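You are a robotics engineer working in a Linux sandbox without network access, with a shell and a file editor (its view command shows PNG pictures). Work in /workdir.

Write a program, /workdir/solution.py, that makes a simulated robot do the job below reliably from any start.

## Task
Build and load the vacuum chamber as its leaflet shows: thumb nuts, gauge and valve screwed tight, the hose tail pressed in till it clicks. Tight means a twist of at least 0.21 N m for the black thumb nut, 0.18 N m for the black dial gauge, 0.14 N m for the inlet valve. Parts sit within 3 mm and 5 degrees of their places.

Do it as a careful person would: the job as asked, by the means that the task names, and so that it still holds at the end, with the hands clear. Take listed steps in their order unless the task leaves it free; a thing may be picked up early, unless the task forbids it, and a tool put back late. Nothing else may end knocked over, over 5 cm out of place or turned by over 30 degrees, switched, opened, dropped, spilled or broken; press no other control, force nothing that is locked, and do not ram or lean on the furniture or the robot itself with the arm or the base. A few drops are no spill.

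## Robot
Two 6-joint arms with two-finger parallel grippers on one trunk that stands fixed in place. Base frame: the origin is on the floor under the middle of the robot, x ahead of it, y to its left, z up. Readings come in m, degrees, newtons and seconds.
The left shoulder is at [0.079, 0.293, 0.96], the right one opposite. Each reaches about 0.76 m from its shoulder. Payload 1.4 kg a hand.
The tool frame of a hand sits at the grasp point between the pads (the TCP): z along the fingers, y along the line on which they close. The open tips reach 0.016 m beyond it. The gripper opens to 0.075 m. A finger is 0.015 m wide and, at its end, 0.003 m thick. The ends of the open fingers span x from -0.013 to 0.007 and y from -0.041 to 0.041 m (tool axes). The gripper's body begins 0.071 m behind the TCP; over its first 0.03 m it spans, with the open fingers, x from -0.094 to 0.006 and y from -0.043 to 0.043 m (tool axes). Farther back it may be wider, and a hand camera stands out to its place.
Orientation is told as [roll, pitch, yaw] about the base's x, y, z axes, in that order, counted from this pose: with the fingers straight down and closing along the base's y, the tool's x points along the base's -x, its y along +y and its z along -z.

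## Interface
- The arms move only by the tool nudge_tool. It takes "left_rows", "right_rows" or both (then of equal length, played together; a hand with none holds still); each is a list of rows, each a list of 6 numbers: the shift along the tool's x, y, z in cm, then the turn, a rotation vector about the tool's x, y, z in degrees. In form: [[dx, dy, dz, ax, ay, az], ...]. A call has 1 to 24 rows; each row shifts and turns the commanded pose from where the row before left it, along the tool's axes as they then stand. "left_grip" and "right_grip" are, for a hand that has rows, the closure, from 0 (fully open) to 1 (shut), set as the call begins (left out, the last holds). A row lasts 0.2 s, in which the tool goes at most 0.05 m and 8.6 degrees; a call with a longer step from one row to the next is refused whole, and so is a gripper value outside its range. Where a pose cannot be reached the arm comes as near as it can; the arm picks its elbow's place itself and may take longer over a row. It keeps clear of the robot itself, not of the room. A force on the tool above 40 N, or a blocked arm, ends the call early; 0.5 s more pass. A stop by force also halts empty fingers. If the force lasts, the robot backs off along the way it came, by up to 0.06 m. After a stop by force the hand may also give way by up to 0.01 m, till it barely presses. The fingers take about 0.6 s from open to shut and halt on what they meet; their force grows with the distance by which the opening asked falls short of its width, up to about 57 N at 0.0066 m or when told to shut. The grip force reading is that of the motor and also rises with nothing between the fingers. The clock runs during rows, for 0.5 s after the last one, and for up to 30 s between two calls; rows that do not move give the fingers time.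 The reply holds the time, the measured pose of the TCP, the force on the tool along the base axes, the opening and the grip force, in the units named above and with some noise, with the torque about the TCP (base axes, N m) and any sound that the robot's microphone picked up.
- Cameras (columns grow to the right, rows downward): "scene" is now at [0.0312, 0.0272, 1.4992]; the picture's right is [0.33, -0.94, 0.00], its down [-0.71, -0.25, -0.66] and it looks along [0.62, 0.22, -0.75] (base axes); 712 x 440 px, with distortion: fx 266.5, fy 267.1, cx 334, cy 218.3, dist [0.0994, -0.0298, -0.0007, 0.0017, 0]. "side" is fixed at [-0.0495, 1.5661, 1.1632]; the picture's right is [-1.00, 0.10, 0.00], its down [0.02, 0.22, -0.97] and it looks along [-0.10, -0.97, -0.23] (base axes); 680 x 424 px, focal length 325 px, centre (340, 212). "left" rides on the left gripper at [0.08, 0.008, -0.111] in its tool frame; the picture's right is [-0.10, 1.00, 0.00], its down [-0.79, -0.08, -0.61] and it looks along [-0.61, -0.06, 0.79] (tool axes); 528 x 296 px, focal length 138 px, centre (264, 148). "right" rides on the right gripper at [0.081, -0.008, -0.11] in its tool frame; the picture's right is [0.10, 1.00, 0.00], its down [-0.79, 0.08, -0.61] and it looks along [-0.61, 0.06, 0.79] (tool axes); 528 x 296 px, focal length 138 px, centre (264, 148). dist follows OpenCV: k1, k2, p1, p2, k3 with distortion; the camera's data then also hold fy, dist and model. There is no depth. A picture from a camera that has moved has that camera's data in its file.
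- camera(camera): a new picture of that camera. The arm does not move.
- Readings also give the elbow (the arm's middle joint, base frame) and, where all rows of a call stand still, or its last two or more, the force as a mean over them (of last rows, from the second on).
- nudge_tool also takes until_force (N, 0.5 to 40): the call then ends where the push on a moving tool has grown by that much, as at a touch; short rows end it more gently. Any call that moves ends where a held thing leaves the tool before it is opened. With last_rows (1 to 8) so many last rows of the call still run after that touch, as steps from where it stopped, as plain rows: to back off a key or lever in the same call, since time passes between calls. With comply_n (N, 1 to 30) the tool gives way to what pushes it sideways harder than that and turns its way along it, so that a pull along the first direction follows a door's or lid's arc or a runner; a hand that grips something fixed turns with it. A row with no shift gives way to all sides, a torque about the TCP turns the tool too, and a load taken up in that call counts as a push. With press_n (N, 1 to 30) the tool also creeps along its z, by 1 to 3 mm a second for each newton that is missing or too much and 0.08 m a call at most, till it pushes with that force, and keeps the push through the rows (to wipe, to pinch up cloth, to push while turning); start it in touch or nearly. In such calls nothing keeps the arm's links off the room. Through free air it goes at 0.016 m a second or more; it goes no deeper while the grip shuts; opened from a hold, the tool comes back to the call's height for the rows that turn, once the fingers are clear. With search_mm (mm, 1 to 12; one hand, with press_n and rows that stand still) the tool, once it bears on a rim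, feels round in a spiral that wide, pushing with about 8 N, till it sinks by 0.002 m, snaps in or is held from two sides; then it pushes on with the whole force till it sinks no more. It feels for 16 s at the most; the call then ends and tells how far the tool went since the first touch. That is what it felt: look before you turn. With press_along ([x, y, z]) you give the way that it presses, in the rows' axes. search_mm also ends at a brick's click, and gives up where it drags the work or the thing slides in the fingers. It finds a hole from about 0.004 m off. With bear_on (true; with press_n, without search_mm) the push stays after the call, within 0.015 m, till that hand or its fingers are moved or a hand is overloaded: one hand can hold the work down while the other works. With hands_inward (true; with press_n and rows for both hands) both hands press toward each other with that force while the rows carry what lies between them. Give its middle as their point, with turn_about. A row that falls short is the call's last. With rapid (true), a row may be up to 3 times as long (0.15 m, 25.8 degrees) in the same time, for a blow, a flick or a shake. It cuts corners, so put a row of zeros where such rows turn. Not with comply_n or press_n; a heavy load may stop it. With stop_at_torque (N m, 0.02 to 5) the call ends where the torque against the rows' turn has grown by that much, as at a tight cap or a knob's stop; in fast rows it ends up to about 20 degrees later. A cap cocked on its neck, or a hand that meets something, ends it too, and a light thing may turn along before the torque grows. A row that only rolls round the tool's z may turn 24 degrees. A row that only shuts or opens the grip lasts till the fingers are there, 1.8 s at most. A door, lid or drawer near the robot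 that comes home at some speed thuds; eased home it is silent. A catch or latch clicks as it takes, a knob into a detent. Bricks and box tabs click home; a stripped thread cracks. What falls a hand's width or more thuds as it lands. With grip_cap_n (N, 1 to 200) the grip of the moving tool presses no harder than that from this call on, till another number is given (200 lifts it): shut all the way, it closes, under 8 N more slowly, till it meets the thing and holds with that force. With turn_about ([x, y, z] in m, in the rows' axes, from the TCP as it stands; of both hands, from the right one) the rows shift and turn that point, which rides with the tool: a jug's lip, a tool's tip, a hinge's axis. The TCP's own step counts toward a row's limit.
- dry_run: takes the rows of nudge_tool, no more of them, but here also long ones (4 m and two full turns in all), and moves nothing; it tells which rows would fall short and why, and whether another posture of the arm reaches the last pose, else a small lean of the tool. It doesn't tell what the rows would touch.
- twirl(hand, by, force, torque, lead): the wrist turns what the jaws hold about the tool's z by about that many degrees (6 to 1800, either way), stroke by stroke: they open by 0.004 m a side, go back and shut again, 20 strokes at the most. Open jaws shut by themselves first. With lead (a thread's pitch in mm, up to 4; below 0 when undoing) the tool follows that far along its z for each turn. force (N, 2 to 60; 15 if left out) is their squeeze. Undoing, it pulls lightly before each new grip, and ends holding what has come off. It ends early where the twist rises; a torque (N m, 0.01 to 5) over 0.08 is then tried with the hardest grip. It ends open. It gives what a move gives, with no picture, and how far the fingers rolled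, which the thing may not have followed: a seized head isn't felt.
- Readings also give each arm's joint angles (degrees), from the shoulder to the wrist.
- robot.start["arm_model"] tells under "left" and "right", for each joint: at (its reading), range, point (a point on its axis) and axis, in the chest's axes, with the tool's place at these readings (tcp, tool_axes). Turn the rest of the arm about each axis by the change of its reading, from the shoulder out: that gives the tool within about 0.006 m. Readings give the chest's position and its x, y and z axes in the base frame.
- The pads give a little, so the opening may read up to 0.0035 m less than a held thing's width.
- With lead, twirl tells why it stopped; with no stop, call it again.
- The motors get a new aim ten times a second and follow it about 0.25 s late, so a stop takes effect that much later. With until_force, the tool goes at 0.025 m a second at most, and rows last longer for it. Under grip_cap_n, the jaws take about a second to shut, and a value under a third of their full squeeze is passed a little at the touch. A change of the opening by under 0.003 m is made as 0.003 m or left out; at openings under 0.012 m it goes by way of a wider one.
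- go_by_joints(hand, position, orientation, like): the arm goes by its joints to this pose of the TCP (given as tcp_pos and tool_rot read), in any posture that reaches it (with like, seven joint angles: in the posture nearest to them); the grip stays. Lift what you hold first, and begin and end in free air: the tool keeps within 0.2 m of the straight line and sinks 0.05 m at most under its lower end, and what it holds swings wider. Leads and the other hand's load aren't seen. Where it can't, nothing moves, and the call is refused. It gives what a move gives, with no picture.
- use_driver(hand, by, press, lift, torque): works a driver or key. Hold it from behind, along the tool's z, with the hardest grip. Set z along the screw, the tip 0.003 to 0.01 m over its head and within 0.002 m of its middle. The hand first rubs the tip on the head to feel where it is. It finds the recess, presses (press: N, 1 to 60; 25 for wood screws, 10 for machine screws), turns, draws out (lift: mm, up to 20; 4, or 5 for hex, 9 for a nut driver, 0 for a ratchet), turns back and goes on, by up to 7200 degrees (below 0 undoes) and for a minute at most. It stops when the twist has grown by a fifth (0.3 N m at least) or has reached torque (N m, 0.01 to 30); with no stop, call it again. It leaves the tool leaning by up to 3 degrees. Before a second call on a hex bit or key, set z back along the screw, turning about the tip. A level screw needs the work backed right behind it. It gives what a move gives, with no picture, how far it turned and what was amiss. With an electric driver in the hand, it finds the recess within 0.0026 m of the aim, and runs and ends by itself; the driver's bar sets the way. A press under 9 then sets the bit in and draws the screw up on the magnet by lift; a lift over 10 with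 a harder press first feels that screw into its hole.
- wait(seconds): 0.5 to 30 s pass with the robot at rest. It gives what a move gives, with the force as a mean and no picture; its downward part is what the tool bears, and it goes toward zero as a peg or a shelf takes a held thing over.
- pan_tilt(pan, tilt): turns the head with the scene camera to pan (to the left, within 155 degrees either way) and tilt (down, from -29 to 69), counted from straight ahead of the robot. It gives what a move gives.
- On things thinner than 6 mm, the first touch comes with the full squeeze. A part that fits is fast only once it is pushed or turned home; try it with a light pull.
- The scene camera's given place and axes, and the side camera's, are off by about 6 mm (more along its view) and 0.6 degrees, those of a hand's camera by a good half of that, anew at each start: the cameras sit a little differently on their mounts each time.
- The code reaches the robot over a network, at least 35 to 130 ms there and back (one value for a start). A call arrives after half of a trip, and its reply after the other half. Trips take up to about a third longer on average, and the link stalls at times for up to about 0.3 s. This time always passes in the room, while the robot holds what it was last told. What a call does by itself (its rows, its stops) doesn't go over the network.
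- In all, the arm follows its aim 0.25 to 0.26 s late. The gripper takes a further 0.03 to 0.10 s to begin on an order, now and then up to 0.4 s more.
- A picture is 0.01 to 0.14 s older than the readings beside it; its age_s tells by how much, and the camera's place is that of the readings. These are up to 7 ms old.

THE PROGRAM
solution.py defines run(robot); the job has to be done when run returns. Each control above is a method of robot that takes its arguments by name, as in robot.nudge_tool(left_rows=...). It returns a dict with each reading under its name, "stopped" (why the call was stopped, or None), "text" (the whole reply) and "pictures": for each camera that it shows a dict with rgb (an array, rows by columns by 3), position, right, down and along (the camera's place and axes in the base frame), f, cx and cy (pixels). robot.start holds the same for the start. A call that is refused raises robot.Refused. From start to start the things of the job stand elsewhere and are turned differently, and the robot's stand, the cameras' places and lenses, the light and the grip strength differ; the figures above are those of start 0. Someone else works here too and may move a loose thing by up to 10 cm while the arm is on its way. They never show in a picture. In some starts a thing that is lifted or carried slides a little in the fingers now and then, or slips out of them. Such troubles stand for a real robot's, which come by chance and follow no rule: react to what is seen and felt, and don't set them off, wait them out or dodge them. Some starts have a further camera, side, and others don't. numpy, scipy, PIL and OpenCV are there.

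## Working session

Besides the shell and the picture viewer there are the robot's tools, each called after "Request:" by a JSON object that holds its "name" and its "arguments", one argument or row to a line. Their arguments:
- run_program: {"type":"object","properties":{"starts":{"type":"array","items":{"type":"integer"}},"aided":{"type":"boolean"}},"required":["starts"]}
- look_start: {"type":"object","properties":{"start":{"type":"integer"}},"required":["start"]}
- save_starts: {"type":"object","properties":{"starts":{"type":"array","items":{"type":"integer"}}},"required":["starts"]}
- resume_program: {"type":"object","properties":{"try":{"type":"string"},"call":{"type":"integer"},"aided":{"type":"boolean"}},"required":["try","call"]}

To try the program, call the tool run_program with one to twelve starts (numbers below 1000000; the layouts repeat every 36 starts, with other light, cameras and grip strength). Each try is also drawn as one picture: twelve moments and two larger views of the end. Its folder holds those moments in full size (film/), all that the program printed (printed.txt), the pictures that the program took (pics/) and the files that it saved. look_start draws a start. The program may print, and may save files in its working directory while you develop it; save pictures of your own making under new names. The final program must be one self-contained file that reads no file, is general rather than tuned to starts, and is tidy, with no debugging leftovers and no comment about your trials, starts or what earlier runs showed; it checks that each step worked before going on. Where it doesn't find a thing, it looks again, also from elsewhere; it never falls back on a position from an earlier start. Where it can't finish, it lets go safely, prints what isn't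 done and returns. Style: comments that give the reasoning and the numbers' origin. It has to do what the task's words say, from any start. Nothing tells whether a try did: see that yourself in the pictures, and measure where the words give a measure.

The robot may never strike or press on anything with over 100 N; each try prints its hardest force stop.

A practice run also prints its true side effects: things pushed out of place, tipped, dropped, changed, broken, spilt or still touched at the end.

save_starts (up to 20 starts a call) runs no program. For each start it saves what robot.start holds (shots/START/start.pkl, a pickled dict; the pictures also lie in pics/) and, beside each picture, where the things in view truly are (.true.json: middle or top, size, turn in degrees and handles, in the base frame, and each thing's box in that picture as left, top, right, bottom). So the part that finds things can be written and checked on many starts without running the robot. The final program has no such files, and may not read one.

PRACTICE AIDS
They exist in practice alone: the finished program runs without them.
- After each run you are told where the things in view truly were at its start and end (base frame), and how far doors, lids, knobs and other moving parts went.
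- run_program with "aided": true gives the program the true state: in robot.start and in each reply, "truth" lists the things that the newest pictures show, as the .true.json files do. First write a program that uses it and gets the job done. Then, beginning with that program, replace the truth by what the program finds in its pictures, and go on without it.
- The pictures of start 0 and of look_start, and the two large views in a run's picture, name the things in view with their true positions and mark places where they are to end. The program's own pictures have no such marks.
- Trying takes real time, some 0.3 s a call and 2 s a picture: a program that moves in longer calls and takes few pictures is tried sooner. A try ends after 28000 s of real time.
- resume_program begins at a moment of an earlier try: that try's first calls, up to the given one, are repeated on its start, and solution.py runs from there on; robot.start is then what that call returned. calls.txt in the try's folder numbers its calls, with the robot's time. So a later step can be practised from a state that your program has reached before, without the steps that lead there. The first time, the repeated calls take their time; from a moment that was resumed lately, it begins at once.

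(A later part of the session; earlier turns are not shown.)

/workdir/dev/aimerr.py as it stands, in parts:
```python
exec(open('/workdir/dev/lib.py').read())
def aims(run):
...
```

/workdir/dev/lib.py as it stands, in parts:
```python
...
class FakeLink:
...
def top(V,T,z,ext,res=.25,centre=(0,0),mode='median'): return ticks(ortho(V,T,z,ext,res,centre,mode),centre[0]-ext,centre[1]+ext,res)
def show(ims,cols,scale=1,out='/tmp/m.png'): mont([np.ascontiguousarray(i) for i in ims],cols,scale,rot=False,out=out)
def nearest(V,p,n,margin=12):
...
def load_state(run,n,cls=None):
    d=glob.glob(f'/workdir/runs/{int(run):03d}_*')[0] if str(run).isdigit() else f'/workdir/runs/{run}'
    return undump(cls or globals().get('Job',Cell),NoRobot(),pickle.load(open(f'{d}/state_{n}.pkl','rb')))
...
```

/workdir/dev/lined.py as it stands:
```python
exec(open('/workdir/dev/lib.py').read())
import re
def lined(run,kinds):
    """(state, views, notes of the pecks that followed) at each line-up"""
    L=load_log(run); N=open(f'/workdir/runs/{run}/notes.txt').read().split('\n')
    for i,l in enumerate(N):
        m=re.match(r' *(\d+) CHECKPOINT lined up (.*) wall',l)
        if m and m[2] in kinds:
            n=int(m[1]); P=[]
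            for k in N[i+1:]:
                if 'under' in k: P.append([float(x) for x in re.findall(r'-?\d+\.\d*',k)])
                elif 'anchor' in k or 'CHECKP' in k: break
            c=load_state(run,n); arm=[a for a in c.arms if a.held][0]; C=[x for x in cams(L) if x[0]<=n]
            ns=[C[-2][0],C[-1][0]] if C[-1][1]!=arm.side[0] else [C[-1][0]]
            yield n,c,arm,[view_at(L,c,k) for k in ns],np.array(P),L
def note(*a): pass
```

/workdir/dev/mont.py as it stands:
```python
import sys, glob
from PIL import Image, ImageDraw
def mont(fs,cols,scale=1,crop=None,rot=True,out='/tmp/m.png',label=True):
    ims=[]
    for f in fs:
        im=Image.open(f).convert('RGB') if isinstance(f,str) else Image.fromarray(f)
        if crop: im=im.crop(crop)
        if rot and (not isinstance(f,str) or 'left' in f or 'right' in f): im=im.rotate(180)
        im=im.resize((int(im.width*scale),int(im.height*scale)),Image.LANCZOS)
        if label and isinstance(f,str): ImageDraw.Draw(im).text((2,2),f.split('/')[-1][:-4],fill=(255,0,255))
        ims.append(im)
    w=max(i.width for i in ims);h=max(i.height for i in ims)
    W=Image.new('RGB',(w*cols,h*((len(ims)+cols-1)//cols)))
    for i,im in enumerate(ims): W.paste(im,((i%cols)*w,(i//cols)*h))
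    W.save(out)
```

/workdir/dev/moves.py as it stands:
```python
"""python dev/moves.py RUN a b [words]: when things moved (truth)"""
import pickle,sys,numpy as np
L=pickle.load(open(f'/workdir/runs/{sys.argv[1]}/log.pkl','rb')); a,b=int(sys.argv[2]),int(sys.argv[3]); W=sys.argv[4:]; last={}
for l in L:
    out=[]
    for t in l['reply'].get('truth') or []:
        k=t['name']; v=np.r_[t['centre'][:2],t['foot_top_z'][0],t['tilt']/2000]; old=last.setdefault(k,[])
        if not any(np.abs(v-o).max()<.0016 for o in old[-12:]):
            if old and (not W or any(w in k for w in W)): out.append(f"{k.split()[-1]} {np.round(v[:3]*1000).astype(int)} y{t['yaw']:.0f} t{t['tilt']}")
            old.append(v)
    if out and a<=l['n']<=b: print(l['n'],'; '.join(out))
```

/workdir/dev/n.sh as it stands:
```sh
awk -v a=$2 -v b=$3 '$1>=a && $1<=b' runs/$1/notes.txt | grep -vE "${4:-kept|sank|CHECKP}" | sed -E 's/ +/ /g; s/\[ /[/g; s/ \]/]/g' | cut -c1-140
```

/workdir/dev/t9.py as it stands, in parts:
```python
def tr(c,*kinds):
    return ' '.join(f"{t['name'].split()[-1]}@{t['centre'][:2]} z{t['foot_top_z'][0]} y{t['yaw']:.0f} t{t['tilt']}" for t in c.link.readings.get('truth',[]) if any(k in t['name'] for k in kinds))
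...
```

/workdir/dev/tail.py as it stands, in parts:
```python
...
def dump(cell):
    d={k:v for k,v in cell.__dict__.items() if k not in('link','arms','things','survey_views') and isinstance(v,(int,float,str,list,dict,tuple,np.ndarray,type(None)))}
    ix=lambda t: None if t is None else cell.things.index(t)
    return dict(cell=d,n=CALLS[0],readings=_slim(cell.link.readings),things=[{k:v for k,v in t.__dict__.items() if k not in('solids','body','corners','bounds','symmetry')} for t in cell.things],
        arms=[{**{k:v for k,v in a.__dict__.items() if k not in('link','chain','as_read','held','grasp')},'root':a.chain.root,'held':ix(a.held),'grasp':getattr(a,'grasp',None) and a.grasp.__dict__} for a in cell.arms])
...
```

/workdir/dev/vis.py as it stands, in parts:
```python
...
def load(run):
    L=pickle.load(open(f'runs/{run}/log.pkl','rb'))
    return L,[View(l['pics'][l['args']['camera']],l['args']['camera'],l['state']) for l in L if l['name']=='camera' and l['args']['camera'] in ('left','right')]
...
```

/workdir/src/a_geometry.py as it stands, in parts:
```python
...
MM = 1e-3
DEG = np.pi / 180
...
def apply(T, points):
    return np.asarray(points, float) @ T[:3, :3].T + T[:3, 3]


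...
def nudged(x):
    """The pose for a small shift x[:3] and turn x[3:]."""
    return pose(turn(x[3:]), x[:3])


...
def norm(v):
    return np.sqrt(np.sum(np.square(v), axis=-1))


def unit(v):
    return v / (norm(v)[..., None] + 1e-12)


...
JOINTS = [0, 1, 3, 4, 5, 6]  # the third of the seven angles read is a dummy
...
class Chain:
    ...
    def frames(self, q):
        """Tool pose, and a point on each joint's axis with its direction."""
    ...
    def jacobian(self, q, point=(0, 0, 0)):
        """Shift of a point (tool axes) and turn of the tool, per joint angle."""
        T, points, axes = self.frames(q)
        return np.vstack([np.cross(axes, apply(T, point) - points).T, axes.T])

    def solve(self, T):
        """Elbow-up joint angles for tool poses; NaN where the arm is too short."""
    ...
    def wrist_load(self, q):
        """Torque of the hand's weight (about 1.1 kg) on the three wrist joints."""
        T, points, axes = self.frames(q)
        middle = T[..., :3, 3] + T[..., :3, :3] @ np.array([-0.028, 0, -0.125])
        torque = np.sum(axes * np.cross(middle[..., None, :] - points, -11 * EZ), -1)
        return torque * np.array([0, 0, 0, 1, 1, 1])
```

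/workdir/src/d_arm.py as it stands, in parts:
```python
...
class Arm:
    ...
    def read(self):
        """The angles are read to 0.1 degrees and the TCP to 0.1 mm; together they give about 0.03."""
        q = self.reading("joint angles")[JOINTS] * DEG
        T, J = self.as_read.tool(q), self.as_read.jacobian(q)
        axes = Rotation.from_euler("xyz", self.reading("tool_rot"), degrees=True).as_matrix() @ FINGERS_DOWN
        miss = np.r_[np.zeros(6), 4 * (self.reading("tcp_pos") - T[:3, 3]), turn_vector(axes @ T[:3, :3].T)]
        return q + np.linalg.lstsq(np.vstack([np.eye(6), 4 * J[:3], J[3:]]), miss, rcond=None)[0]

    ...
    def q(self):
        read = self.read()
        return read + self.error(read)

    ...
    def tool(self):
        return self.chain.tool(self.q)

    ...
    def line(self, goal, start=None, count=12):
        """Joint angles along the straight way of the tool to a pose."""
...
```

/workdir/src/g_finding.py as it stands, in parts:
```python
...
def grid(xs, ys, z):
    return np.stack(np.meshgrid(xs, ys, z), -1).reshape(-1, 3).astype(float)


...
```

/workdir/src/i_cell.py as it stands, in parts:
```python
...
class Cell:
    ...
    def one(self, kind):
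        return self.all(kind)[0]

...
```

```bash
cd /workdir && cat > dev/times.py <<'E'
import re,sys
rows={}
for run in sys.argv[1:]:
    last=(0,0,0); out=[]
    for l in open(f'/workdir/runs/{run}/notes.txt'):
        m=re.match(r' *(\d+) CHECKPOINT (.*) wall (\d+) clock (.*)',l)
        if m and not m[2].startswith(('took','over','lined')):
            now=(int(m[1]),int(m[3]),float(m[4])); out.append(f"{m[2].replace('done ','')[:10]}:{now[0]-last[0]}c/{now[2]-last[2]:.0f}s/{now[1]-last[1]}w"); last=now
    print(run,' '.join(out))
E
python dev/times.py 034_start9 034_start16; bash dev/n.sh 034_start16 495 512; bash dev/n.sh 034_start16 1036 1050; bash dev/n.sh 034_start4 292 303
```

```text
034_start9 survey:34c/71s/224w base:83c/208s/355w black gask:40c/78s/202w cradle:29c/46s/99w blank:36c/73s/160w blank:37c/68s/168w blank:34c/54s/123w sinker:61c/108s/221w tube:35c/66s/143w red gasket:31c/59s/121w lid:35c/65s/149w washer:78c/157s/651w washer:35c/58s/169w washer:31c/53s/198w nut:62c/124s/533w screwed nu:61c/213s/972w nut:24c/39s/86w screwed nu:58c/204s/970w nut:51c/97s/354w screwed nu:61c/211s/1053w nuts tight:214c/582s/3034w ring:33c/54s/216w ring:33c/57s/170w valve:34c/65s/111w screwed va:59c/215s/842w gauge:41c/74s/167w screwed ga:43c/171s/806w end:45c/90s/261w
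034_start16 survey:34c/69s/239w base:45c/134s/237w black gask:31c/62s/154w cradle:31c/49s/104w blank:37c/68s/152w blank:36c/67s/157w blank:39c/75s/192w sinker:52c/103s/260w tube:41c/75s/155w red gasket:38c/64s/129w lid:45c/80s/219w washer:83c/148s/527w washer:45c/82s/279w washer:108c/204s/934w nut:63c/121s/596w screwed nu:72c/232s/959w nut:33c/54s/133w screwed nu:60c/206s/748w nut:34c/62s/203w screwed nu:59c/204s/946w nuts tight:244c/641s/3142w ring:25c/40s/89w ring:30c/50s/151w valve:33c/52s/134w screwed va:52c/170s/579w gauge:60c/90s/207w screwed ga:56c/206s/859w end:53c/100s/354w
 496 under -0.24 at [-0.34 0.2 0.] [-0.31 0.19]
 497 under -0.09 at [-0.92 0.38 0.] [-0.91 0.37]
 498 under -0.09 at [-0.89 0.32 0.] [-0.88 0.32]
 499 under -0.19 at [-0.57 -0.13 0.] [-0.55 -0.14]
 500 under 0.13 at [3.14 -0.87 0.] [3.13 -0.86]
 502 under -0.25 at [0.8 -0.13 0.] [0.83 -0.15]
 503 under -0.83 at [2.53 -1. 0.] [2.62 -1.06]
 504 under 0.02 at [2.72 -0.96 0.] [2.72 -0.96]
 506 under 13.80 at [7.32 -3.17 0.] [5.62 -2.22]
 507 down [6.96 -4.99 6.28] [-0.94 -1.36 -0.05]
 509 ~ heard: thud
 512 anchor left [-4.16 1.01 -1.36] [0.18 -0.15 1.16] 0.42 0.54
 512 anchor right [0.32 0.93 1.84] [0.44 0.15 -0.29] 0.00 0.00
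 512 SITS washer [0.46 -0.74 0.95] [-0.59 0.35 0.] 0.47 0.59
 512 PLAN washer left 0.99 24.00 [120. 150.]
1037 anchor right [-1.53 0.64 2.1] [0.32 0.03 -0.22] 0.71 0.46
1037 screw [0.35 0.34 -1.26] [0.01 0.26 0.] 0.68 0.74
1039 step nut 1794.66 lag 0.33 M [0.04 0.07 0.04] F [2.4 2.8 1.1] off [1.2 2.51 -3.17] open 28.90
1040 step nut 1834.46 lag 0.19 M [0.04 0.04 -0.01] F [2.6 1. 1.] off [2.4 2.34 -3.13] open 28.90
1041 step nut 1874.39 lag 0.07 M [0.09 0.08 0.07] F [0.3 -1.6 0.3] off [3.15 1.5 -4.65] open 28.90
1042 step nut 1914.33 lag 0.06 M [0.14 -0.05 0.05] F [-1.1 -3.1 0.3] off [3.32 0.31 -4.94] open 28.90
1043 step nut 1954.02 lag 0.31 M [0.06 -0.03 0.04] F [-1.7 -2.9 -0.3] off [2.22 -1.69 -4.98] open 28.90
1044 step nut 1970.25 lag -0.29 M [0.11 -0.09 0.08] F [-3.8 -3.9 0.4] off [3.1 -3.66 -5.08] open 28.90
1046 ~ heard: thud
1048 step nut 2010.19 lag 0.06 M [-0.11 0.15 0.02] F [3.6 2. 2.7] off [1.94 1.27 0.09] open 28.70
1049 step nut 2050.08 lag 0.11 M [-0.02 0.21 0.01] F [2.7 1.1 2.2] off [2.34 1.25 -0.06] open 28.70
1050 step nut 2089.92 lag 0.16 M [0.13 0.03 0.06] F [-1.9 -4.3 1.] off [1.98 0.87 -1.5] open 28.70
 292 anchor right [-0.14 -4.19 0.24] [0.12 -0.3 0.02] 0.75 0.90
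 292 sight blank [-0.91 -0.86 -0.01] 2.70 0.95 0.82
 294 anchor right [-0.29 -4.08 -0.13] [0.17 -0.17 0.04] 0.76 0.86
 294 sight blank [-0.24 -0.16 0.] 0.08 0.86 0.59
 297 at grasp [0.71 0.76 0.29] [-0.03 -0.62 -0.1]
 298 opening 19.20 25.3
 300 held [0.25 -0.21 0.22] [-0.59 1.52 0.24] 0.84 0.53 19.20
 301 ~ stopped in row 6 (right hand): the held thing left the tool; the commanded pose is now the measured one
 301 GAVE UP blank the right arm was stopped: stopped in row 6 (right hand): the held thing left the tool; the commanded pose is now the mea
```

```bash
cd /workdir && cat > /tmp/a.py <<'E'
import pickle,glob,numpy as np
for d in ['030_start0','031_start0','032_start0','033_start1','034_start9','034_start16','034_start1']:
    try: L=pickle.load(open(f'/workdir/runs/{d}/log.pkl','rb'))
    except Exception as e: print(d,e); continue
    R=[]; st=dict(L[0]['reply']); w=0
    for l in L[1:]:
        c0=st['clock']; st.update(l['reply'])
        if l['name']=='nudge_tool':
            h='left' if 'left_rows' in l['args'] else 'right'
            R.append((l['wall'],l['wall']-w,st['clock']-c0,l['args'][h+'_grip']>.99,st[h+'_opening']))
        w=l['wall']
    R=np.array(R); out=[]
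    for a in range(0,int(R[-1,0]),2000):
        S=R[(R[:,0]>=a)&(R[:,0]<a+2000)]; o=S[S[:,3]==0]; n=S[(S[:,3]==1)&(abs(S[:,4]-.029)<.002)]
        out.append(f'{a}: open {o[:,1].sum()/max(o[:,2].sum(),1e-9):.2f} nut {n[:,1].sum()/max(n[:,2].sum(),1e-9):.2f}')
    print(d,' | '.join(out))
E
python /tmp/a.py; python dev/moves.py 034_start16 1030 1100; grep -n "SITS washer\|SITS nut\|SITS ring" runs/034_start*/notes.txt | sed -E 's/ +/ /g' | cut -c10-120
```

```text
030_start0 0: open 0.81 nut 1.80
031_start0 0: open 0.89 nut 2.69
032_start0 0: open 0.77 nut 3.66
033_start1 0: open 1.31 nut 1.63
034_start9 0: open 1.81 nut 2.22 | 2000: open 1.86 nut 5.61 | 4000: open 1.55 nut 6.04 | 6000: open 1.78 nut 8.32 | 8000: open 2.04 nut 7.12 | 10000: open 1.36 nut 0.00 | 12000: open 1.48 nut 0.00
034_start16 0: open 1.98 nut 2.57 | 2000: open 1.88 nut 4.87 | 4000: open 2.08 nut 5.26 | 6000: open 1.68 nut 6.63 | 8000: open 2.39 nut 8.14 | 10000: open 1.50 nut 6.47 | 12000: open 1.41 nut 0.00
034_start1 0: open 1.96 nut 2.24
1039 washer [374   7 877] y-40 t0
1040 washer [376  -3 877] y-43 t0
1041 washer [370 -13 877] y-50 t2
1042 washer [360 -16 877] y-72 t2
1043 washer [349 -12 877] y-114 t2
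1044 washer [347  -8 877] y-126 t1
start14/notes.txt:497: 591 SITS washer [ 0.58 -0.65 0.6 ] [ 0.41 1.01 -0. ] 0.42 0.56
start14/notes.txt:533: 618 SITS washer [0.61 0.71 0.45] [-0.02 -0.04 0. ] 0.44 0.63
start14/notes.txt:571: 654 SITS washer [-0.98 0.85 -0.97] [-0.24 -0.12 0. ] 0.32 0.63
start14/notes.txt:643: 722 SITS nut [ 2.43 -0.1 5.69] [-0.78 -0.59 0. ] 0.77 0.83
start14/notes.txt:714: 823 SITS nut [ 2.93 -0.14 4.7 ] [-0.68 -0.54 0. ] 0.80 0.78
start14/notes.txt:771: 915 SITS nut [1.67 0.41 0.51] [-0.16 0.24 0. ] 0.28 0.69
start14/notes.txt:976:1187 SITS ring [1.9 1.85 1.77] [0.65 2.5 0.01] 0.46 0.61
start14/notes.txt:1009:1218 SITS ring [ 0.04 1.09 -1.12] [-3.55 1.29 0.02] 0.77 0.44
start16/notes.txt:451: 512 SITS washer [ 0.46 -0.74 0.95] [-0.59 0.35 0. ] 0.47 0.59
start16/notes.txt:498: 557 SITS washer [0.42 1.44 0.16] [-0.51 -1.39 -0. ] 0.36 0.63
start16/notes.txt:594: 665 SITS washer [-0.45 -1.78 -0.07] [ 0.39 -0.83 -0. ] 0.51 0.63
start16/notes.txt:665: 728 SITS nut [-1.12 0.33 -1.43] [ 0.91 -0.9 0.01] 0.22 0.78
start16/notes.txt:727: 833 SITS nut [-1.31 -0.12 6.99] [ 0.72 -0.88 -0. ] 0.80 0.86
start16/notes.txt:788: 927 SITS nut [ 0.34 -0.07 2.52] [-0.81 0.3 -0. ] 0.28 0.74
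start16/notes.txt:1024:1255 SITS ring [ 2.28 0.72 -0.3 ] [-0.57 3.24 0. ] 0.88 0.47
start16/notes.txt:1062:1285 SITS ring [0.87 0.4 3.23] [ 0.37 -1.01 -0. ] 0.85 0.63
start6/notes.txt:405: 494 SITS washer [0.93 0.6 0.53] [ 0.31 0.35 -0. ] 0.64 0.57
start6/notes.txt:449: 533 SITS washer [0. 0.98 0.77] [ 0.59 0.04 -0. ] 0.54 0.63
start6/notes.txt:487: 568 SITS washer [-0.51 -1.57 -0.17] [ 0.78 -0.48 -0. ] 0.48 0.66
start6/notes.txt:524: 608 SITS nut [0.74 0.9 6.17] [ 0.64 -1.67 0. ] 0.77 0.83
start6/notes.txt:590: 711 SITS nut [-0.43 0.33 7.46] [-0.53 -0.68 0. ] 0.81 0.85
start6/notes.txt:670: 796 SITS nut [-0.05 0.36 -1.48] [ 0.77 1.54 -0. ] 0.43 0.73
start6/notes.txt:887:1091 SITS ring [0.02 0.09 3. ] [ 1.37 -1.69 -0. ] 0.88 0.61
start6/notes.txt:922:1118 SITS ring [ 1.02 0.85 -0.51] [-1.62 2.76 -0.02] 0.82 0.44
start9/notes.txt:476: 533 SITS washer [0.78 0.9 0.97] [-0.76 -0.08 0. ] 0.42 0.66
start9/notes.txt:511: 568 SITS washer [-0.11 1.33 0.45] [-0.35 -0.89 0. ] 0.32 0.67
start9/notes.txt:547: 599 SITS washer [-0.34 -1.05 1.33] [-0.2 -0.24 0. ] 0.38 0.66
start9/notes.txt:619: 661 SITS nut [-0.45 0.13 0.26] [ 2.87 -2.63 0. ] 0.42 0.78
start9/notes.txt:676: 746 SITS nut [ 1.62 -0.35 5.07] [-0.41 0.04 0. ] 0.78 0.79
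start9/notes.txt:749: 855 SITS nut [-0.04 -1.2 -0.34] [-0.02 -1.33 0. ] 0.42 0.75
start9/notes.txt:971:1163 SITS ring [1.16 0.49 2.8 ] [-0.04 -3.13 0. ] 0.73 0.61
start9/notes.txt:1010:1196 SITS ring [ 1.73 1.46 -1.36] [-1.83 3.42 0. ] 0.79 0.47
```

```bash
cd /workdir && cat > /tmp/a.py <<'E'
exec(open('/workdir/dev/lined.py').read())
import matplotlib; matplotlib.use('Agg'); import matplotlib.pyplot as plt
D=[]
for kind in('washer','nut','lid'):
  for s in (6,9,14,16):
    for n,c,arm,views,P,L in lined(f'034_start{s}',[kind]):
        d=unit(((arm.tool@arm.in_hand)[:3,3]-(arm.tool@arm.mount)[:3,3])); h=unit(d[:2]); R=np.array([h,[-h[1],h[0]]])
        xy=P[:,1:3]@R.T; D.append((kind,s,n,xy,P[:,0]))
        print(kind,s,n,arm.side[0],'lean %.0f'%(arm.grasp.lean/DEG),'el %.0f'%(np.arcsin(-d[2])/DEG),'n',len(P),'rim %.2f'%np.median(P[:-1,0] if len(P)>1 else [np.nan]),'last',xy[-1].round(2),P[-1,0],P[-1,3])
fig,ax=plt.subplots(5,8,figsize=(16,10))
for a,(kind,s,n,xy,u) in zip(ax.ravel(),D):
    a.plot(*xy.T,'.-',lw=.4); a.plot(*xy[0],'go'); a.plot(*xy[-1],'r*' if u[-1]>3 else 'kx',ms=10); a.set_xlim(-3,3); a.set_ylim(-3,3); a.grid(); a.set_title(f'{kind} {s} {n}',fontsize=9); a.tick_params(labelsize=6)
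plt.tight_layout(); plt.savefig('/tmp/m.png',dpi=85)
E
rm -f /tmp/m.png; python /tmp/a.py 2>&1 | tail -50
```

```text
Traceback (most recent call last):
  File "/tmp/a.py", line 2, in <module>
    import matplotlib; matplotlib.use('Agg'); import matplotlib.pyplot as plt
    ^^^^^^^^^^^^^^^^^
ModuleNotFoundError: No module named 'matplotlib'
```

```bash
cd /workdir && cat > dev/pecks.py <<'E'
exec(open('/workdir/dev/lined.py').read())
D=[]
for kind in sys.argv[2:]:
  for run in sorted(glob.glob(f'/workdir/runs/{sys.argv[1]}_start*')):
    run=run.split('/')[-1]; s=run.split('start')[1]
    for n,c,arm,views,P,L in lined(run,[kind]):
        if not len(P): continue
        d=unit(((arm.tool@arm.in_hand)[:3,3]-(arm.tool@arm.mount)[:3,3])); h=unit(d[:2]); R=np.array([h,[-h[1],h[0]]])
        xy=P[:,1:3]@R.T; D.append((kind,s,n,xy,P[:,0]))
        print(kind,s,n,arm.side[0],'lean %.0f'%(arm.grasp.lean/DEG),'el %.0f'%(np.arcsin(-d[2])/DEG),'n',len(P),'rim %.2f'%np.median(P[:-1,0] if len(P)>1 else [np.nan]),'last',xy[-1].round(2),P[-1,0])
ims=[]
for kind,s,n,xy,u in D:
    im=np.full((200,200,3),255,np.uint8); p=(100+xy*[30,-30]).astype(int)
    for k in range(10,200,30): cv2.line(im,(k,0),(k,200),(220,)*3 if k!=100 else (150,)*3); cv2.line(im,(0,k),(200,k),(220,)*3 if k!=100 else (150,)*3)
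    cv2.polylines(im,[p],False,(150,150,255)); [cv2.circle(im,tuple(q),2,(0,0,255),-1) for q in p.tolist()]; cv2.circle(im,tuple(p[0].tolist()),4,(0,160,0),1)
    if u[-1]>3: cv2.circle(im,tuple(p[-1].tolist()),5,(255,0,0),-1)
    cv2.putText(im,f'{kind} {s} {n}',(3,12),0,.4,(0,0,0)); cv2.rectangle(im,(0,0),(199,199),(0,0,0)); ims.append(im)
show(ims,8)
E
rm -f /tmp/m.png; python dev/pecks.py 034 washer nut lid 2>&1 | tail -50
```

```text
washer 14 569 l lean 24 el 33 n 12 rim -0.28 last [0.82 0.95] 6.52
washer 14 608 l lean 24 el 35 n 2 rim 1.16 last [2.13 1.22] 7.17
washer 14 636 l lean 18 el 36 n 5 rim -1.43 last [0.16 1.99] 9.34
washer 16 457 l lean 24 el 35 n 16 rim -1.38 last [-2.14  0.37] -1.69
washer 16 489 l lean 24 el 40 n 9 rim -0.14 last [7.68 2.16] 13.8
washer 16 535 l lean 24 el 32 n 10 rim 1.29 last [-0.23 -0.88] 5.52
washer 16 574 r lean 18 el 42 n 16 rim 3.02 last [ 0.89 -0.39] 3.02
washer 16 610 r lean 18 el 46 n 16 rim 3.68 last [ 1.52 -0.78] 3.41
washer 16 646 r lean 18 el 46 n 5 rim 4.13 last [ 2.3  -0.22] 4.64
washer 6 473 r lean 24 el 33 n 11 rim -1.06 last [-1.36 -0.37] 6.18
washer 6 513 r lean 18 el 40 n 10 rim -0.96 last [-0.52  1.06] 5.08
washer 6 551 r lean 18 el 40 n 4 rim -1.87 last [-1.55 -0.03] 6.52
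washer 9 475 l lean 24 el 34 n 16 rim -0.77 last [ 0.82 -0.05] -0.46
washer 9 500 l lean 24 el 33 n 16 rim -0.44 last [ 0.33 -0.06] -0.44
washer 9 524 l lean 24 el 33 n 2 rim 0.02 last [0.21 0.95] 8.33
washer 9 554 l lean 18 el 42 n 1 rim nan last [1.24 0.15] 8.43
washer 9 585 l lean 24 el 33 n 2 rim 0.54 last [0.04 0.29] 5.73
nut 14 674 l lean 18 el 41 n 16 rim 0.41 last [ 0.96 -0.81] 0.95
nut 14 704 l lean 18 el 41 n 11 rim 0.71 last [1.34 0.93] 5.1
nut 14 799 l lean 18 el 41 n 14 rim 1.05 last [ 1.69 -0.25] 6.22
nut 14 901 l lean 18 el 39 n 1 rim nan last [1.25 0.62] 9.16
nut 16 682 r lean 30 el 32 n 16 rim -1.68 last [ 2.78 -0.19] -1.45
nut 16 705 r lean 30 el 33 n 12 rim -0.93 last [-1.8   0.78] 4.56
nut 16 823 r lean 24 el 36 n 1 rim nan last [-0.15 -0.08] 5.85
nut 16 913 r lean 42 el 19 n 5 rim -1.52 last [-1.86  1.05] 7.33
nut 6 592 r lean 24 el 35 n 3 rim -0.82 last [0.34 0.6 ] 11.74
nut 6 695 l lean 18 el 41 n 6 rim -1.65 last [-1.5  -0.14] 6.69
nut 6 751 l lean 24 el 36 n 16 rim -1.49 last [-0.43 -0.46] -1.46
nut 6 773 l lean 24 el 36 n 10 rim -1.49 last [-1.82  0.39] 11.4
nut 9 619 r lean 30 el 29 n 16 rim -1.17 last [-3.04  0.15] -1.05
nut 9 644 r lean 30 el 29 n 10 rim -0.70 last [-1.37  1.09] 9.47
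nut 9 737 l lean 18 el 38 n 1 rim nan last [ 1.44 -0.27] 5.25
nut 9 830 r lean 18 el 41 n 15 rim -1.83 last [-0.95 -0.29] 6.93
lid 14 506 r lean 42 el 25 n 16 rim 1.10 last [2.24 2.35] 1.45
lid 14 538 r lean 42 el 25 n 1 rim nan last [0.04 0.25] 8.27
lid 16 413 r lean 18 el 38 n 7 rim -1.58 last [-1.35  0.65] 9.81
lid 6 439 r lean 24 el 33 n 1 rim nan last [-0.15 -0.22] 8.92
lid 9 447 r lean 24 el 32 n 1 rim nan last [-0.12  0.31] 6.73
```

View /tmp/m.png

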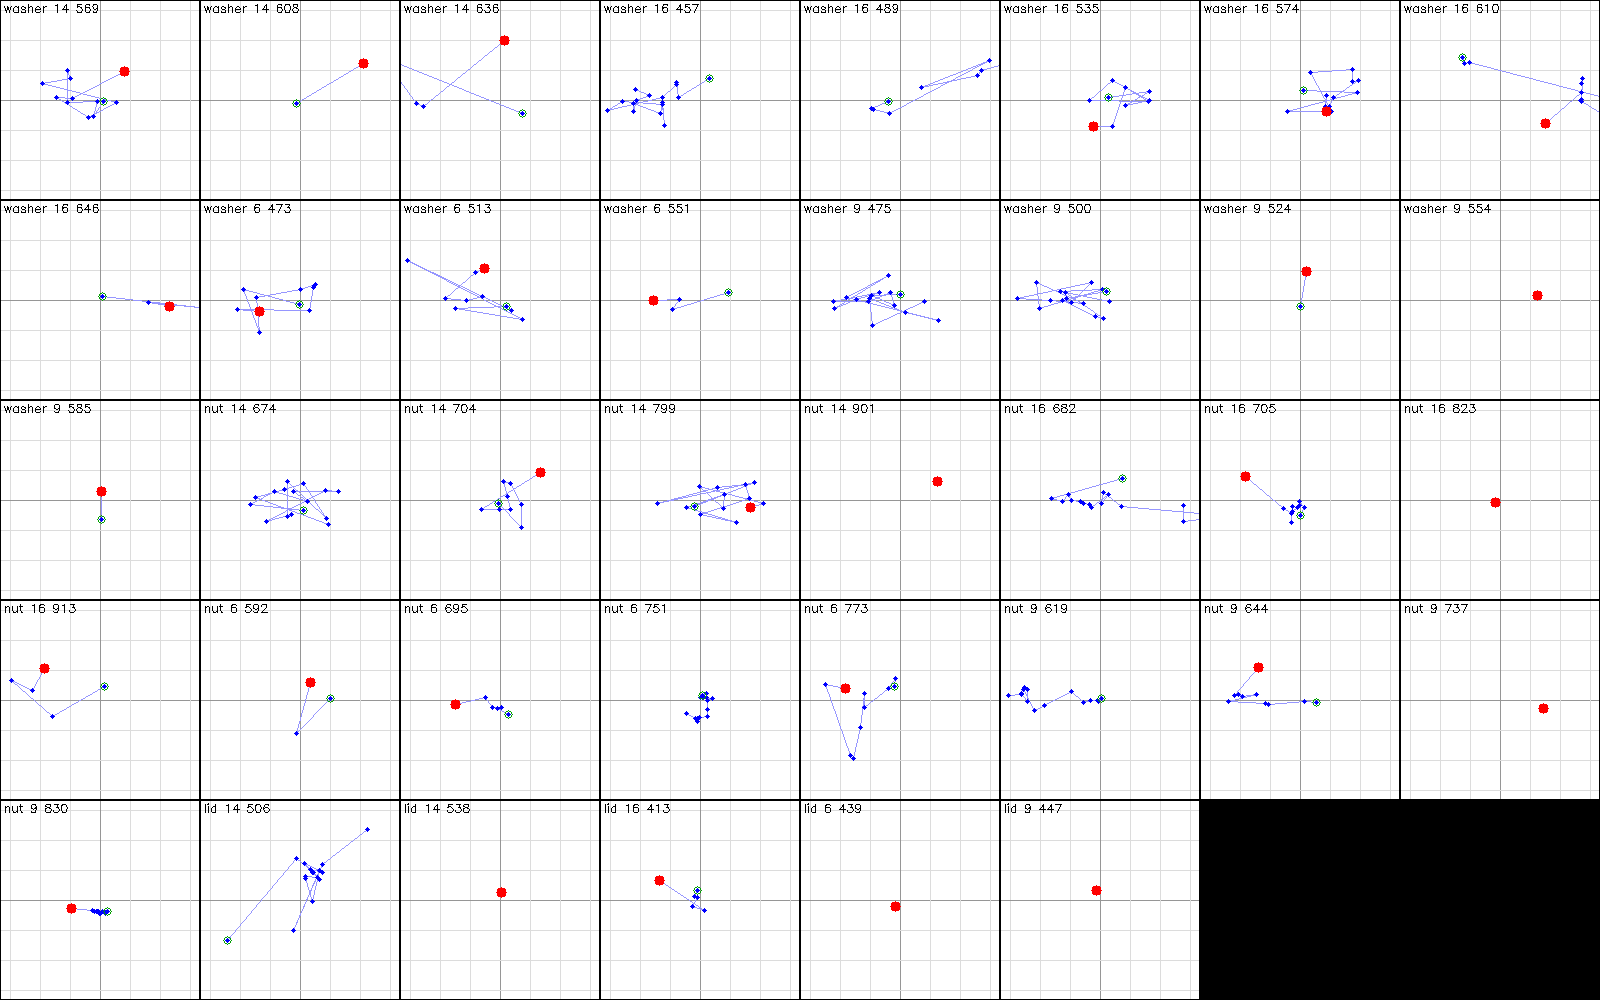

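```bash
cd /workdir && cat > /tmp/a.py <<'E'
exec(open('/workdir/dev/lined.py').read())
np.set_printoptions(precision=2)
for s in (6,9,14,16):
    run=f'034_start{s}'; L=pickle.load(open(f'/workdir/runs/{run}/log.pkl','rb')); st={}; S={}
    for l in L: st={**st,**l['reply']}; S[l['n']]=st
    N=open(f'/workdir/runs/{run}/notes.txt').read().split('\n'); kind=None; seq=[]
    n0=[int(l.split()[0]) for l in N if 'CHECKPOINT done lid' in l][0]; c=load_state(run,n0); B=c.one('base').T
    for l in N:
        w=l.split()
        if len(w)<3: continue
        if w[1]=='PLAN': kind,side,seq,ent=w[2],w[3],[],None
        if kind in('washer','nut') and w[1]=='anchor' and w[2]==side:
            x=np.array([float(v) for v in re.findall(r'-?\d+\.\d*',l)]); n=int(w[0]); p=np.array(S[n][side+'_tcp_pos'])
            d=x[:3]+np.cross(x[3:6]*DEG,p-B[:3,3])*1000; r=unit(p[:2]-[.06,.3 if side=='left' else -.3]); R=np.array([r,[-r[1],r[0]]])
            seq.append((R@d[:2]).round(1).tolist()+[round(d[2],1)]); j5=S[n][side+'_joint angles'][5]
        if kind in('washer','nut') and w[1]=='under': x=np.array([float(v) for v in re.findall(r'-?\d+\.\d*',l)]); ent=R@x[-2:]
        if kind in('washer','nut') and w[1]=='down': q=np.array(seq); print(s,kind,side[0],'J5',j5,'rad',q[:,0],'tan',q[:,1],'z',q[:,2],'entry',ent); kind=None
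E
python /tmp/a.py | sed -E 's/ +/ /g'
```

```text
6 washer r J5 89.2 rad [-0.7 -0.6 1. 1.1 1.2] tan [ 2.5 2.4 -1.1 -1.6 -1.5] z [3.6 3.7 1.2 1.1 1.1] entry [-2.16 -0.44]
6 washer r J5 90.7 rad [-0.7 -0.4 0.9 0.9 0.9] tan [ 1.6 2.1 0.1 -0.3 -1.8] z [2.8 3. 1. 1.3 1.1] entry [-1.28 1.07]
6 washer r J5 86.1 rad [-0.5 -0.9 1. 1. 0.8] tan [ 1.5 1.5 -0.9 -1.5 0.2] z [3. 2.6 0.2 0.2 0.3] entry [-2.63 -0.59]
6 nut r J5 89.5 rad [0.9 1.2 1.2] tan [-1. -1.9 -1.5] z [1.5 1.3 0.9] entry [-1.32 0.63]
6 nut l J5 91.6 rad [2. 2.3 2.2] tan [ 1.7 1.3 -0.3] z [1.3 1.5 1.7] entry [-2.57 0.2 ]
6 nut l J5 96.2 rad [2.2 2.6 2.6 2.6 2.3 2.3] tan [ 0.6 0.9 -1.5 -1.5 0.5 0.8] z [3.7 3.8 3.5 3.7 3.9 3.6] entry [-3.31 0.42]
9 washer l J5 87.6 rad [2. 1.6 2.1 2. 2.1 2.3 2.1 2.3 2.1] tan [-0.7 -2.1 0.2 -0.2 -1.5 -0. -0.2 0.9 0.6] z [1.2 1.8 0.7 0.9 0.9 0.9 0.8 1. 0.5] entry [-1.03 0.93]
9 washer l J5 82.5 rad [0.8 1.2 1.9 2. 1.6] tan [-1.4 -2.4 0.1 0.3 -0.1] z [4.5 4.6 0.3 0.2 0.6] entry [-0.65 -0.34]
9 washer l J5 86.0 rad [2. 2. 2.3 2.1 2.5] tan [ 0.2 -0.3 -0.2 -0.4 -0.5] z [6.2 6. 1.4 1.4 1.7] entry [-0.9 0.27]
9 nut r J5 88.7 rad [0.3 0.9 0.8 0.9 0.9] tan [-1.9 -1.8 -2.9 -2.9 -2.6] z [1.6 1.6 1.5 1.7 1.6] entry [-2.59 1.07]
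9 nut l J5 89.2 rad [1.1 1.2 0.6] tan [0.6 0.5 1.7] z [0.2 0.3 0.4] entry [ 0.32 -0.26]
9 nut r J5 86.1 rad [0.4 0.8 0.7] tan [-1.7 -1.6 -2.3] z [0.8 1. 0.9] entry [-2.04 -0.38]
14 washer l J5 88.1 rad [2.5 1.8 2.1 2. 1.7] tan [ 2. -1.2 -1. -1.4 -2.1] z [5.6 5.6 1. 1.2 1.1] entry [-0.12 0.9 ]
14 washer l J5 88.4 rad [4.9 4.2 1.8 2.2 1.9] tan [ 1.1 -0.3 0.7 0.2 -0.3] z [5.6 6.4 0.7 1. 0.7] entry [1.06 1.12]
14 washer l J5 84.3 rad [1.7 0.8 1.7 1.8 1.4] tan [-0.1 0.6 -0.7 -0.7 -1. ] z [10.7 11. 0. 0.4 0.6] entry [-1.31 1.82]
14 nut l J5 87.6 rad [2.2 1.9 2.1 2. 1.9] tan [-0.6 -0.3 0.2 -0.4 -1.2] z [1. 1.4 0.8 1.4 0.9] entry [0.65 0.8 ]
14 nut l J5 88.5 rad [1.8 1.8 1.7] tan [-0.7 -0.8 -0.1] z [1.2 1.2 0.9] entry [ 0.72 -0.34]
14 nut l J5 89.2 rad [1.6 2.3 1.9] tan [-1.1 -0.6 -0.9] z [-0.2 0. -0.2] entry [-0.65 0.53]
16 washer l J5 86.4 rad [1.8 1.2 3.2 3.2 3.2 3.2 3. 3.3] tan [-0.6 -1.8 0.7 1.2 -0.5 0.1 -0.6 -0.4] z [3.8 3.5 1.9 0.5 0.1 0.4 0.5 0.6] entry [5.98 0.87]
16 washer l J5 87.8 rad [1.3 1.4 1. 3.1 2.9] tan [-1.6 -1.7 0.1 0.1 0.4] z [ 5.2 4.6 -0.5 1.2 1.5] entry [-1.36 -0.85]
16 washer r J5 89.6 rad [0.4 0.3 3.6 3.5 3.2 3.1 2.9 3. 2.8] tan [-0.4 -0.2 -2. -1.6 -2. -2.7 -2.2 -2.1 -1. ] z [2.2 1.5 3.7 4. 4. 3.8 3. 3.5 3.4] entry [ 1.63 -0.01]
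16 nut r J5 88.8 rad [2.6 2.5 2.4 2.3 2.3] tan [-6. -5. -4.6 -4.1 -4. ] z [2.4 2. 1.8 2.4 2.5] entry [-2.36 0.71]
16 nut r J5 84.9 rad [0.8 1. 0.8] tan [-6. -5. -5.] z [10.9 10.4 9.8] entry [-0.79 -0.09]
16 nut r J5 89.8 rad [1.5 1.7 1.4] tan [-1.7 -2. -1.9] z [0.8 0.7 0.8] entry [-3.09 0.94]
```

```bash
cd /workdir && cat > /tmp/a.py <<'E'
exec(open('/workdir/dev/lined.py').read())
np.set_printoptions(precision=2)
rows=[]
for s in (1,2,3,4,6,9,14,16):
    run=f'034_start{s}'; L=pickle.load(open(f'/workdir/runs/{run}/log.pkl','rb')); st={}; S={}; play={h:np.zeros(6) for h in('left','right')}; last={}
    for l in L:
        st={**st,**l['reply']}
        for h in play:
            q=np.array(st[h+'_joint angles'])[JOINTS]; play[h]=np.clip(play[h]+q-last.get(h,q),-.3,.3); last[h]=q
        S[l['n']]=(st,dict(play))
    N=open(f'/workdir/runs/{run}/notes.txt').read().split('\n'); prev=None
    n0=[int(l.split()[0]) for l in N if 'CHECKPOINT base' in l][0]; c=load_state(run,n0); B=c.one('base').T; on=False
    for l in N:
        w=l.split()
        if len(w)<3: continue
        if w[1]=='PLAN': kind,side,on,prev=w[2],'left' if 'left' in w else 'right',False,None
        if 'CHECKPOINT took' in l: on=True
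        if w[1] in('down','SITS'): on=False
        if on and w[1]=='anchor' and w[2]==side:
            x=np.array([float(v) for v in re.findall(r'-?\d+\.\d*',l)]); n=int(w[0])
            if x[6]<.55: continue
            ch=Chain(side); q=np.array(S[n][0][side+'_joint angles'])[JOINTS]*DEG; p=ch.tool(q)[:3,3]
            d=-np.r_[x[:3]*MM+np.cross(x[3:6]*DEG,p-B[:3,3]),x[3:6]*DEG]; dq=np.linalg.solve(ch.jacobian(q),d)/DEG
            cur=(dq,S[n][1][side],p)
            if prev is not None and norm(p-prev[2])<.02: rows.append(np.r_[dq-prev[0],cur[1]-prev[1],ch.wrist_load(q),q/DEG])
            prev=cur
R=np.array(rows); print(len(R)); print('rms change',np.sqrt((R[:,:6]**2).mean(0)),'mad',1.48*np.median(abs(R[:,:6]),0))
for j in range(6): print(j+1,'slope on play',(R[:,j]@R[:,6+j])/(R[:,6+j]@R[:,6+j]),'corr',np.corrcoef(R[:,j],R[:,6+j])[0,1])
for j in (3,4,5):
  for a,b in((0,.02),(.02,.05),(.05,.1),(.1,.2),(.2,.4),(.4,2)):
    m=(abs(R[:,12+j])>=a)&(abs(R[:,12+j])<b)
    if m.sum()>2: print('J',j+1,'load',a,b,m.sum(),'rms %.2f'%np.sqrt((R[m,j]**2).mean()),'slope %.2f'%((R[m,j]@R[m,6+j])/(R[m,6+j]@R[m,6+j])))
E
python /tmp/a.py | sed -E 's/ +/ /g'
```

```text
221
rms change [0.13 0.26 0.48 0.34 0.15 0.13] mad [0.11 0.09 0.16 0.16 0.11 0.08]
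1 slope on play -0.12914496308902648 corr -0.224129405774878
2 slope on play -0.0816404000251045 corr -0.09427919317740344
3 slope on play -0.09683788473423433 corr -0.07885966303967264
4 slope on play -0.03643065569114986 corr -0.051804655721716004
5 slope on play -0.02945160594132997 corr -0.052890171344138384
6 slope on play 0.031863508824697455 corr 0.04219913680102433
J 4 load 0.05 0.1 5 rms 0.15 slope 0.25
J 4 load 0.1 0.2 24 rms 0.59 slope -0.85
J 4 load 0.2 0.4 85 rms 0.30 slope 0.04
J 4 load 0.4 2 107 rms 0.30 slope 0.04
J 5 load 0 0.02 129 rms 0.13 slope -0.07
J 5 load 0.02 0.05 67 rms 0.13 slope 0.02
J 5 load 0.05 0.1 21 rms 0.13 slope 0.11
J 5 load 0.1 0.2 4 rms 0.52 slope -1.74
J 6 load 0 0.02 221 rms 0.13 slope 0.03
```

```bash
cd /workdir && cat > /tmp/a.py <<'E'
exec(open('/workdir/dev/lib.py').read())
np.set_printoptions(precision=2)
def traces(run):
    L=pickle.load(open(f'/workdir/runs/{run}/log.pkl','rb')); st=dict(L[0]['reply']); link=FakeLink(st); A={}
    for h in('left','right'):
        a=Arm.__new__(Arm); a.link=link; a.side=h; a.as_read=a.chain=Chain(h); a.T=a.chain.tool(a.read()); a.last=a.read(); A[h]=a
    for l in L[1:]:
        link.readings.update(l['reply'])
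        if l['name']!='nudge_tool': continue
        if l['reply']['stopped']: return
        h='left' if 'left_rows' in l['args'] else 'right'; a=A[h]; Ts=[a.T]
        for r in l['args'][h+'_rows']: a.T=a.T@nudged(np.array(r)*np.repeat([.01,DEG],3)); Ts.append(a.T)
        q=a.read(); yield l['n'],h,(a.chain.solve(np.array(Ts))-a.last)/DEG,(q-a.last)/DEG,q/DEG; a.last=q
D={s:list(traces(f'034_start{s}')) for s in (6,9,14,16)}
pickle.dump(D,open('/tmp/tr.pkl','wb'))
for s,a,b in((9,826,848),(6,748,770),(9,475,494),(16,682,700)):
    print(s)
    for j in (3,4):
        out=[]
        for n,h,aim,mv,q in D[s]:
            if a<=n<=b:
                k={3:1,10:3}.get(len(aim)); out.append(f'{aim[k,j]:.1f}>{mv[j]:.2f}' if k else f'({mv[j]:.2f})')
        print('  J',j+1,' '.join(out))
    print('  J3',' '.join(f'{mv[2]:.2f}' for n,h,aim,mv,q in D[s] if a<=n<=b))
E
python /tmp/a.py
```

```text
9
  J 4 -2.3>-0.17 -2.1>-0.10 (0.08) (0.03) -1.9>-0.00 (-0.02) (0.01) (0.19) (0.03) 3.2>-0.02 3.7>0.00 4.0>0.05 4.0>0.14 4.0>0.23 3.9>0.16 3.9>0.19 3.9>0.14 3.9>0.06 3.9>0.00 3.9>0.01 3.9>0.03 3.8>0.01
  J 5 2.6>0.49 -1.9>-0.20 (0.02) (0.01) 2.3>0.30 (0.01) (0.05) (0.00) (0.00) -0.1>-0.00 -0.1>0.00 -0.1>0.00 -0.1>0.00 -0.1>0.00 -0.1>0.00 -0.1>0.00 -0.1>0.00 -1.7>-0.00 -1.9>0.00 -2.0>-0.05 -0.1>0.00 -0.1>-0.00
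  J3 0.01 -0.00 -0.09 -0.00 -0.00 0.00 -0.08 -0.20 -0.02 0.03 0.00 -0.03 -0.17 -0.18 -0.14 -0.19 -0.17 -0.05 0.00 0.01 -0.00 0.01
6
  J 4 -2.3>-0.50 2.7>0.30 (0.00) 3.0>-0.05 3.4>0.00 3.8>-0.03 4.0>0.04 4.1>0.07 4.1>-0.00 4.2>-0.02 4.1>-0.05 4.1>0.08 4.1>0.00 4.1>-0.11 4.0>0.06 4.0>-0.05 4.0>0.19 3.9>-0.10 3.8>0.03 1.5>0.14
  J 5 -3.7>-0.64 -0.3>-0.06 (0.10) -2.5>0.00 -2.7>0.00 -2.8>-0.05 -0.3>0.00 -0.3>-0.00 -0.3>0.05 -0.3>-0.00 -0.3>-0.00 -0.3>0.01 2.2>0.20 2.2>0.05 2.4>0.34 2.3>0.10 2.4>0.29 2.2>0.10 2.2>0.00 -2.9>-2.19
  J3 -0.02 0.01 0.01 0.02 0.00 0.09 -0.09 -0.10 -0.04 0.10 0.03 -0.09 -0.00 0.19 -0.05 0.06 -0.21 0.19 -0.09 0.08
9
  J 4 1.9>0.14 (-0.06) 2.1>0.20 -2.1>-0.10 2.2>0.01 2.5>0.15 2.3>0.24 -2.2>-0.28 2.4>0.11 2.1>0.22 -2.1>-0.42 (-0.11) (0.06) 2.5>0.42 -2.6>-0.70 2.1>0.23 2.3>0.28 0.2>-0.01 -2.2>-0.44
  J 5 -0.1>0.05 (0.04) -0.1>0.00 -2.1>-0.19 -0.1>-0.01 -2.0>-0.15 1.5>0.00 -0.1>0.01 -0.1>-0.01 1.8>0.07 2.0>0.03 (-0.03) (-0.02) -2.0>-0.30 -1.8>-0.09 2.3>0.20 -0.1>-0.07 -2.0>-0.25 2.4>0.32
  J3 0.02 0.04 0.02 -0.08 0.02 0.02 0.04 -0.08 0.07 -0.05 -0.04 0.12 -0.03 -0.09 -0.02 0.03 0.00 -0.01 0.02
16
  J 4 (0.07) (0.39) 4.1>0.65 3.2>0.74 2.9>0.46 2.8>0.63 2.6>0.50 2.6>0.62 2.4>0.54 2.4>0.52 2.4>0.67 2.5>0.35 2.6>-0.01 3.0>0.27 3.5>0.67 0.4>0.15 (0.59) 4.1>1.52
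  J 5 (0.03) (-0.01) 2.6>0.28 -0.1>-0.01 -0.1>-0.02 2.2>0.03 -0.1>-0.00 -0.1>-0.01 -0.1>-0.00 -0.1>0.04 -0.1>-0.02 2.4>0.04 -0.1>0.00 2.6>0.05 -0.1>0.03 -0.1>-0.04 (-0.00) -0.1>0.01
  J3 -0.25 -0.50 -0.11 -0.98 -0.62 -0.80 -0.70 -0.79 -0.74 -0.67 -1.01 -0.38 -0.01 -0.53 -1.45 -0.43 -1.11 -1.49
```

```bash
cd /workdir && grep -h "~" runs/034_start*/notes.txt runs/033_start*/notes.txt | sed -E 's/^ *[0-9]+ +//; s/[0-9]+(\.[0-9]+)?/N/g' | sort | uniq -c | sort -rn | cut -c1-230; cat > /tmp/a.py <<'E'
exec(open('/workdir/dev/lib.py').read())
np.set_printoptions(precision=0)
for s,n in((1,105),(1,156),(14,116)):
    L=pickle.load(open(f'/workdir/runs/034_start{s}/log.pkl','rb')); l=[l for l in L if l['n']==n][0]; print(s,n,[t for t in l['reply']['text'].split('\n') if 'body' in t])
    for h in('left','right'):
        q=np.array(l['reply'][h+'_joint angles'])[JOINTS]*DEG; T,P,A=Chain(h).frames(q)
        print('  ',h,q/DEG,'tcp',T[:3,3]*1000,'cam',apply(T,[.087,0,-.119])*1000,'elbow',P[2]*1000,'knuckle',P[3]*1000,'wrist',P[4]*1000)
E
python /tmp/a.py; bash dev/n.sh 034_start1 100 108;  bash dev/n.sh 034_start14 113 119
```

```text
     29 ~ heard: thud
     10 ~ stopped in row N (left hand): the held thing left the tool; the commanded pose is now the measured one
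      8 ~ stopped in row N (right hand): the held thing left the tool; the commanded pose is now the measured one
      3 ~ right hand out of reach, approached as far as the arm can: row N (row N: the arm would meet the robot's body; short by N m and N degrees)
      3 ~ heard: thud, thud, thud
      2 ~ heard: snap
      1 ~ stopped in row N (right hand): the torque grew by the amount asked; the commanded pose is now the measured one
      1 ~ stopped in row N (left hand): the torque grew by the amount asked; the commanded pose is now the measured one
1 105 ["right hand out of reach, approached as far as the arm can: row 2 (row 2: the arm would meet the robot's body; short by 0.013 m and 2.0 degrees)"]
   left [ 27.   9. 110.  32.  91.   1.] tcp [405. 127. 927.] cam [284. 186. 987.] elbow [ 113.  273. 1221.] knuckle [ 331.  162. 1157.] wrist [ 364.  146. 1093.]
   right [ 56.   6. 149. -30. 112.  20.] tcp [311. -18. 860.] cam [180. -83. 850.] elbow [  86. -262. 1223.] knuckle [ 177. -130. 1027.] wrist [211. -80. 985.]
1 156 ["right hand out of reach, approached as far as the arm can: row 4 (row 4: the arm would meet the robot's body; short by 0.009 m and 0.0 degrees)"]
   left [ 28.  26. 111.  25.  64. -54.] tcp [390.  82. 821.] cam [380. 217. 878.] elbow [ 181.  237. 1197.] knuckle [ 367.  140. 1056.] wrist [386. 129. 986.]
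   right [ 63.  15. 139. -18.  82. -24.] tcp [229.  49. 819.] cam [214. -95. 845.] elbow [ 100. -221. 1215.] knuckle [ 173.  -76. 1021.] wrist [196. -31. 968.]
14 116 ["right hand out of reach, approached as far as the arm can: row 4 (row 4: the arm would meet the robot's body; short by 0.007 m and 1.0 degrees)"]
   left [ 32.   7. 111.  30.  76. -23.] tcp [377.  77. 934.] cam [303. 195. 984.] elbow [ 104.  273. 1222.] knuckle [ 312.  144. 1159.] wrist [ 345.  124. 1096.]
   right [ 55.  13. 147. -29. 123.  47.] tcp [327. -33. 833.] cam [179. -37. 830.] elbow [ 105. -236. 1217.] knuckle [ 186. -121. 1007.] wrist [217. -76. 959.]
 103 watch 2.82 False [-200.03 -173.68 80.26]
 105 ~ right hand out of reach, approached as far as the arm can: row 2 (row 2: the arm would meet the robot's body; short by 0.013 m and 2.
 106 watch 2.70 False [-188.47 -188.16 116.1]
 108 anchor left [0.55 0.11 1.12] [-0.5 0.36 -0.22] 0.95 0.59
 108 held [-0.24 -0.03 -0.02] [0.09 -0.16 -0.11] 0.92 0.75 10.00
 114 watch 2.52 False [-236.31 -170.89 56.64]
 116 ~ right hand out of reach, approached as far as the arm can: row 4 (row 4: the arm would meet the robot's body; short by 0.007 m and 1.
 117 watch 2.26 False [43.99 -226.07 142.54]
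```

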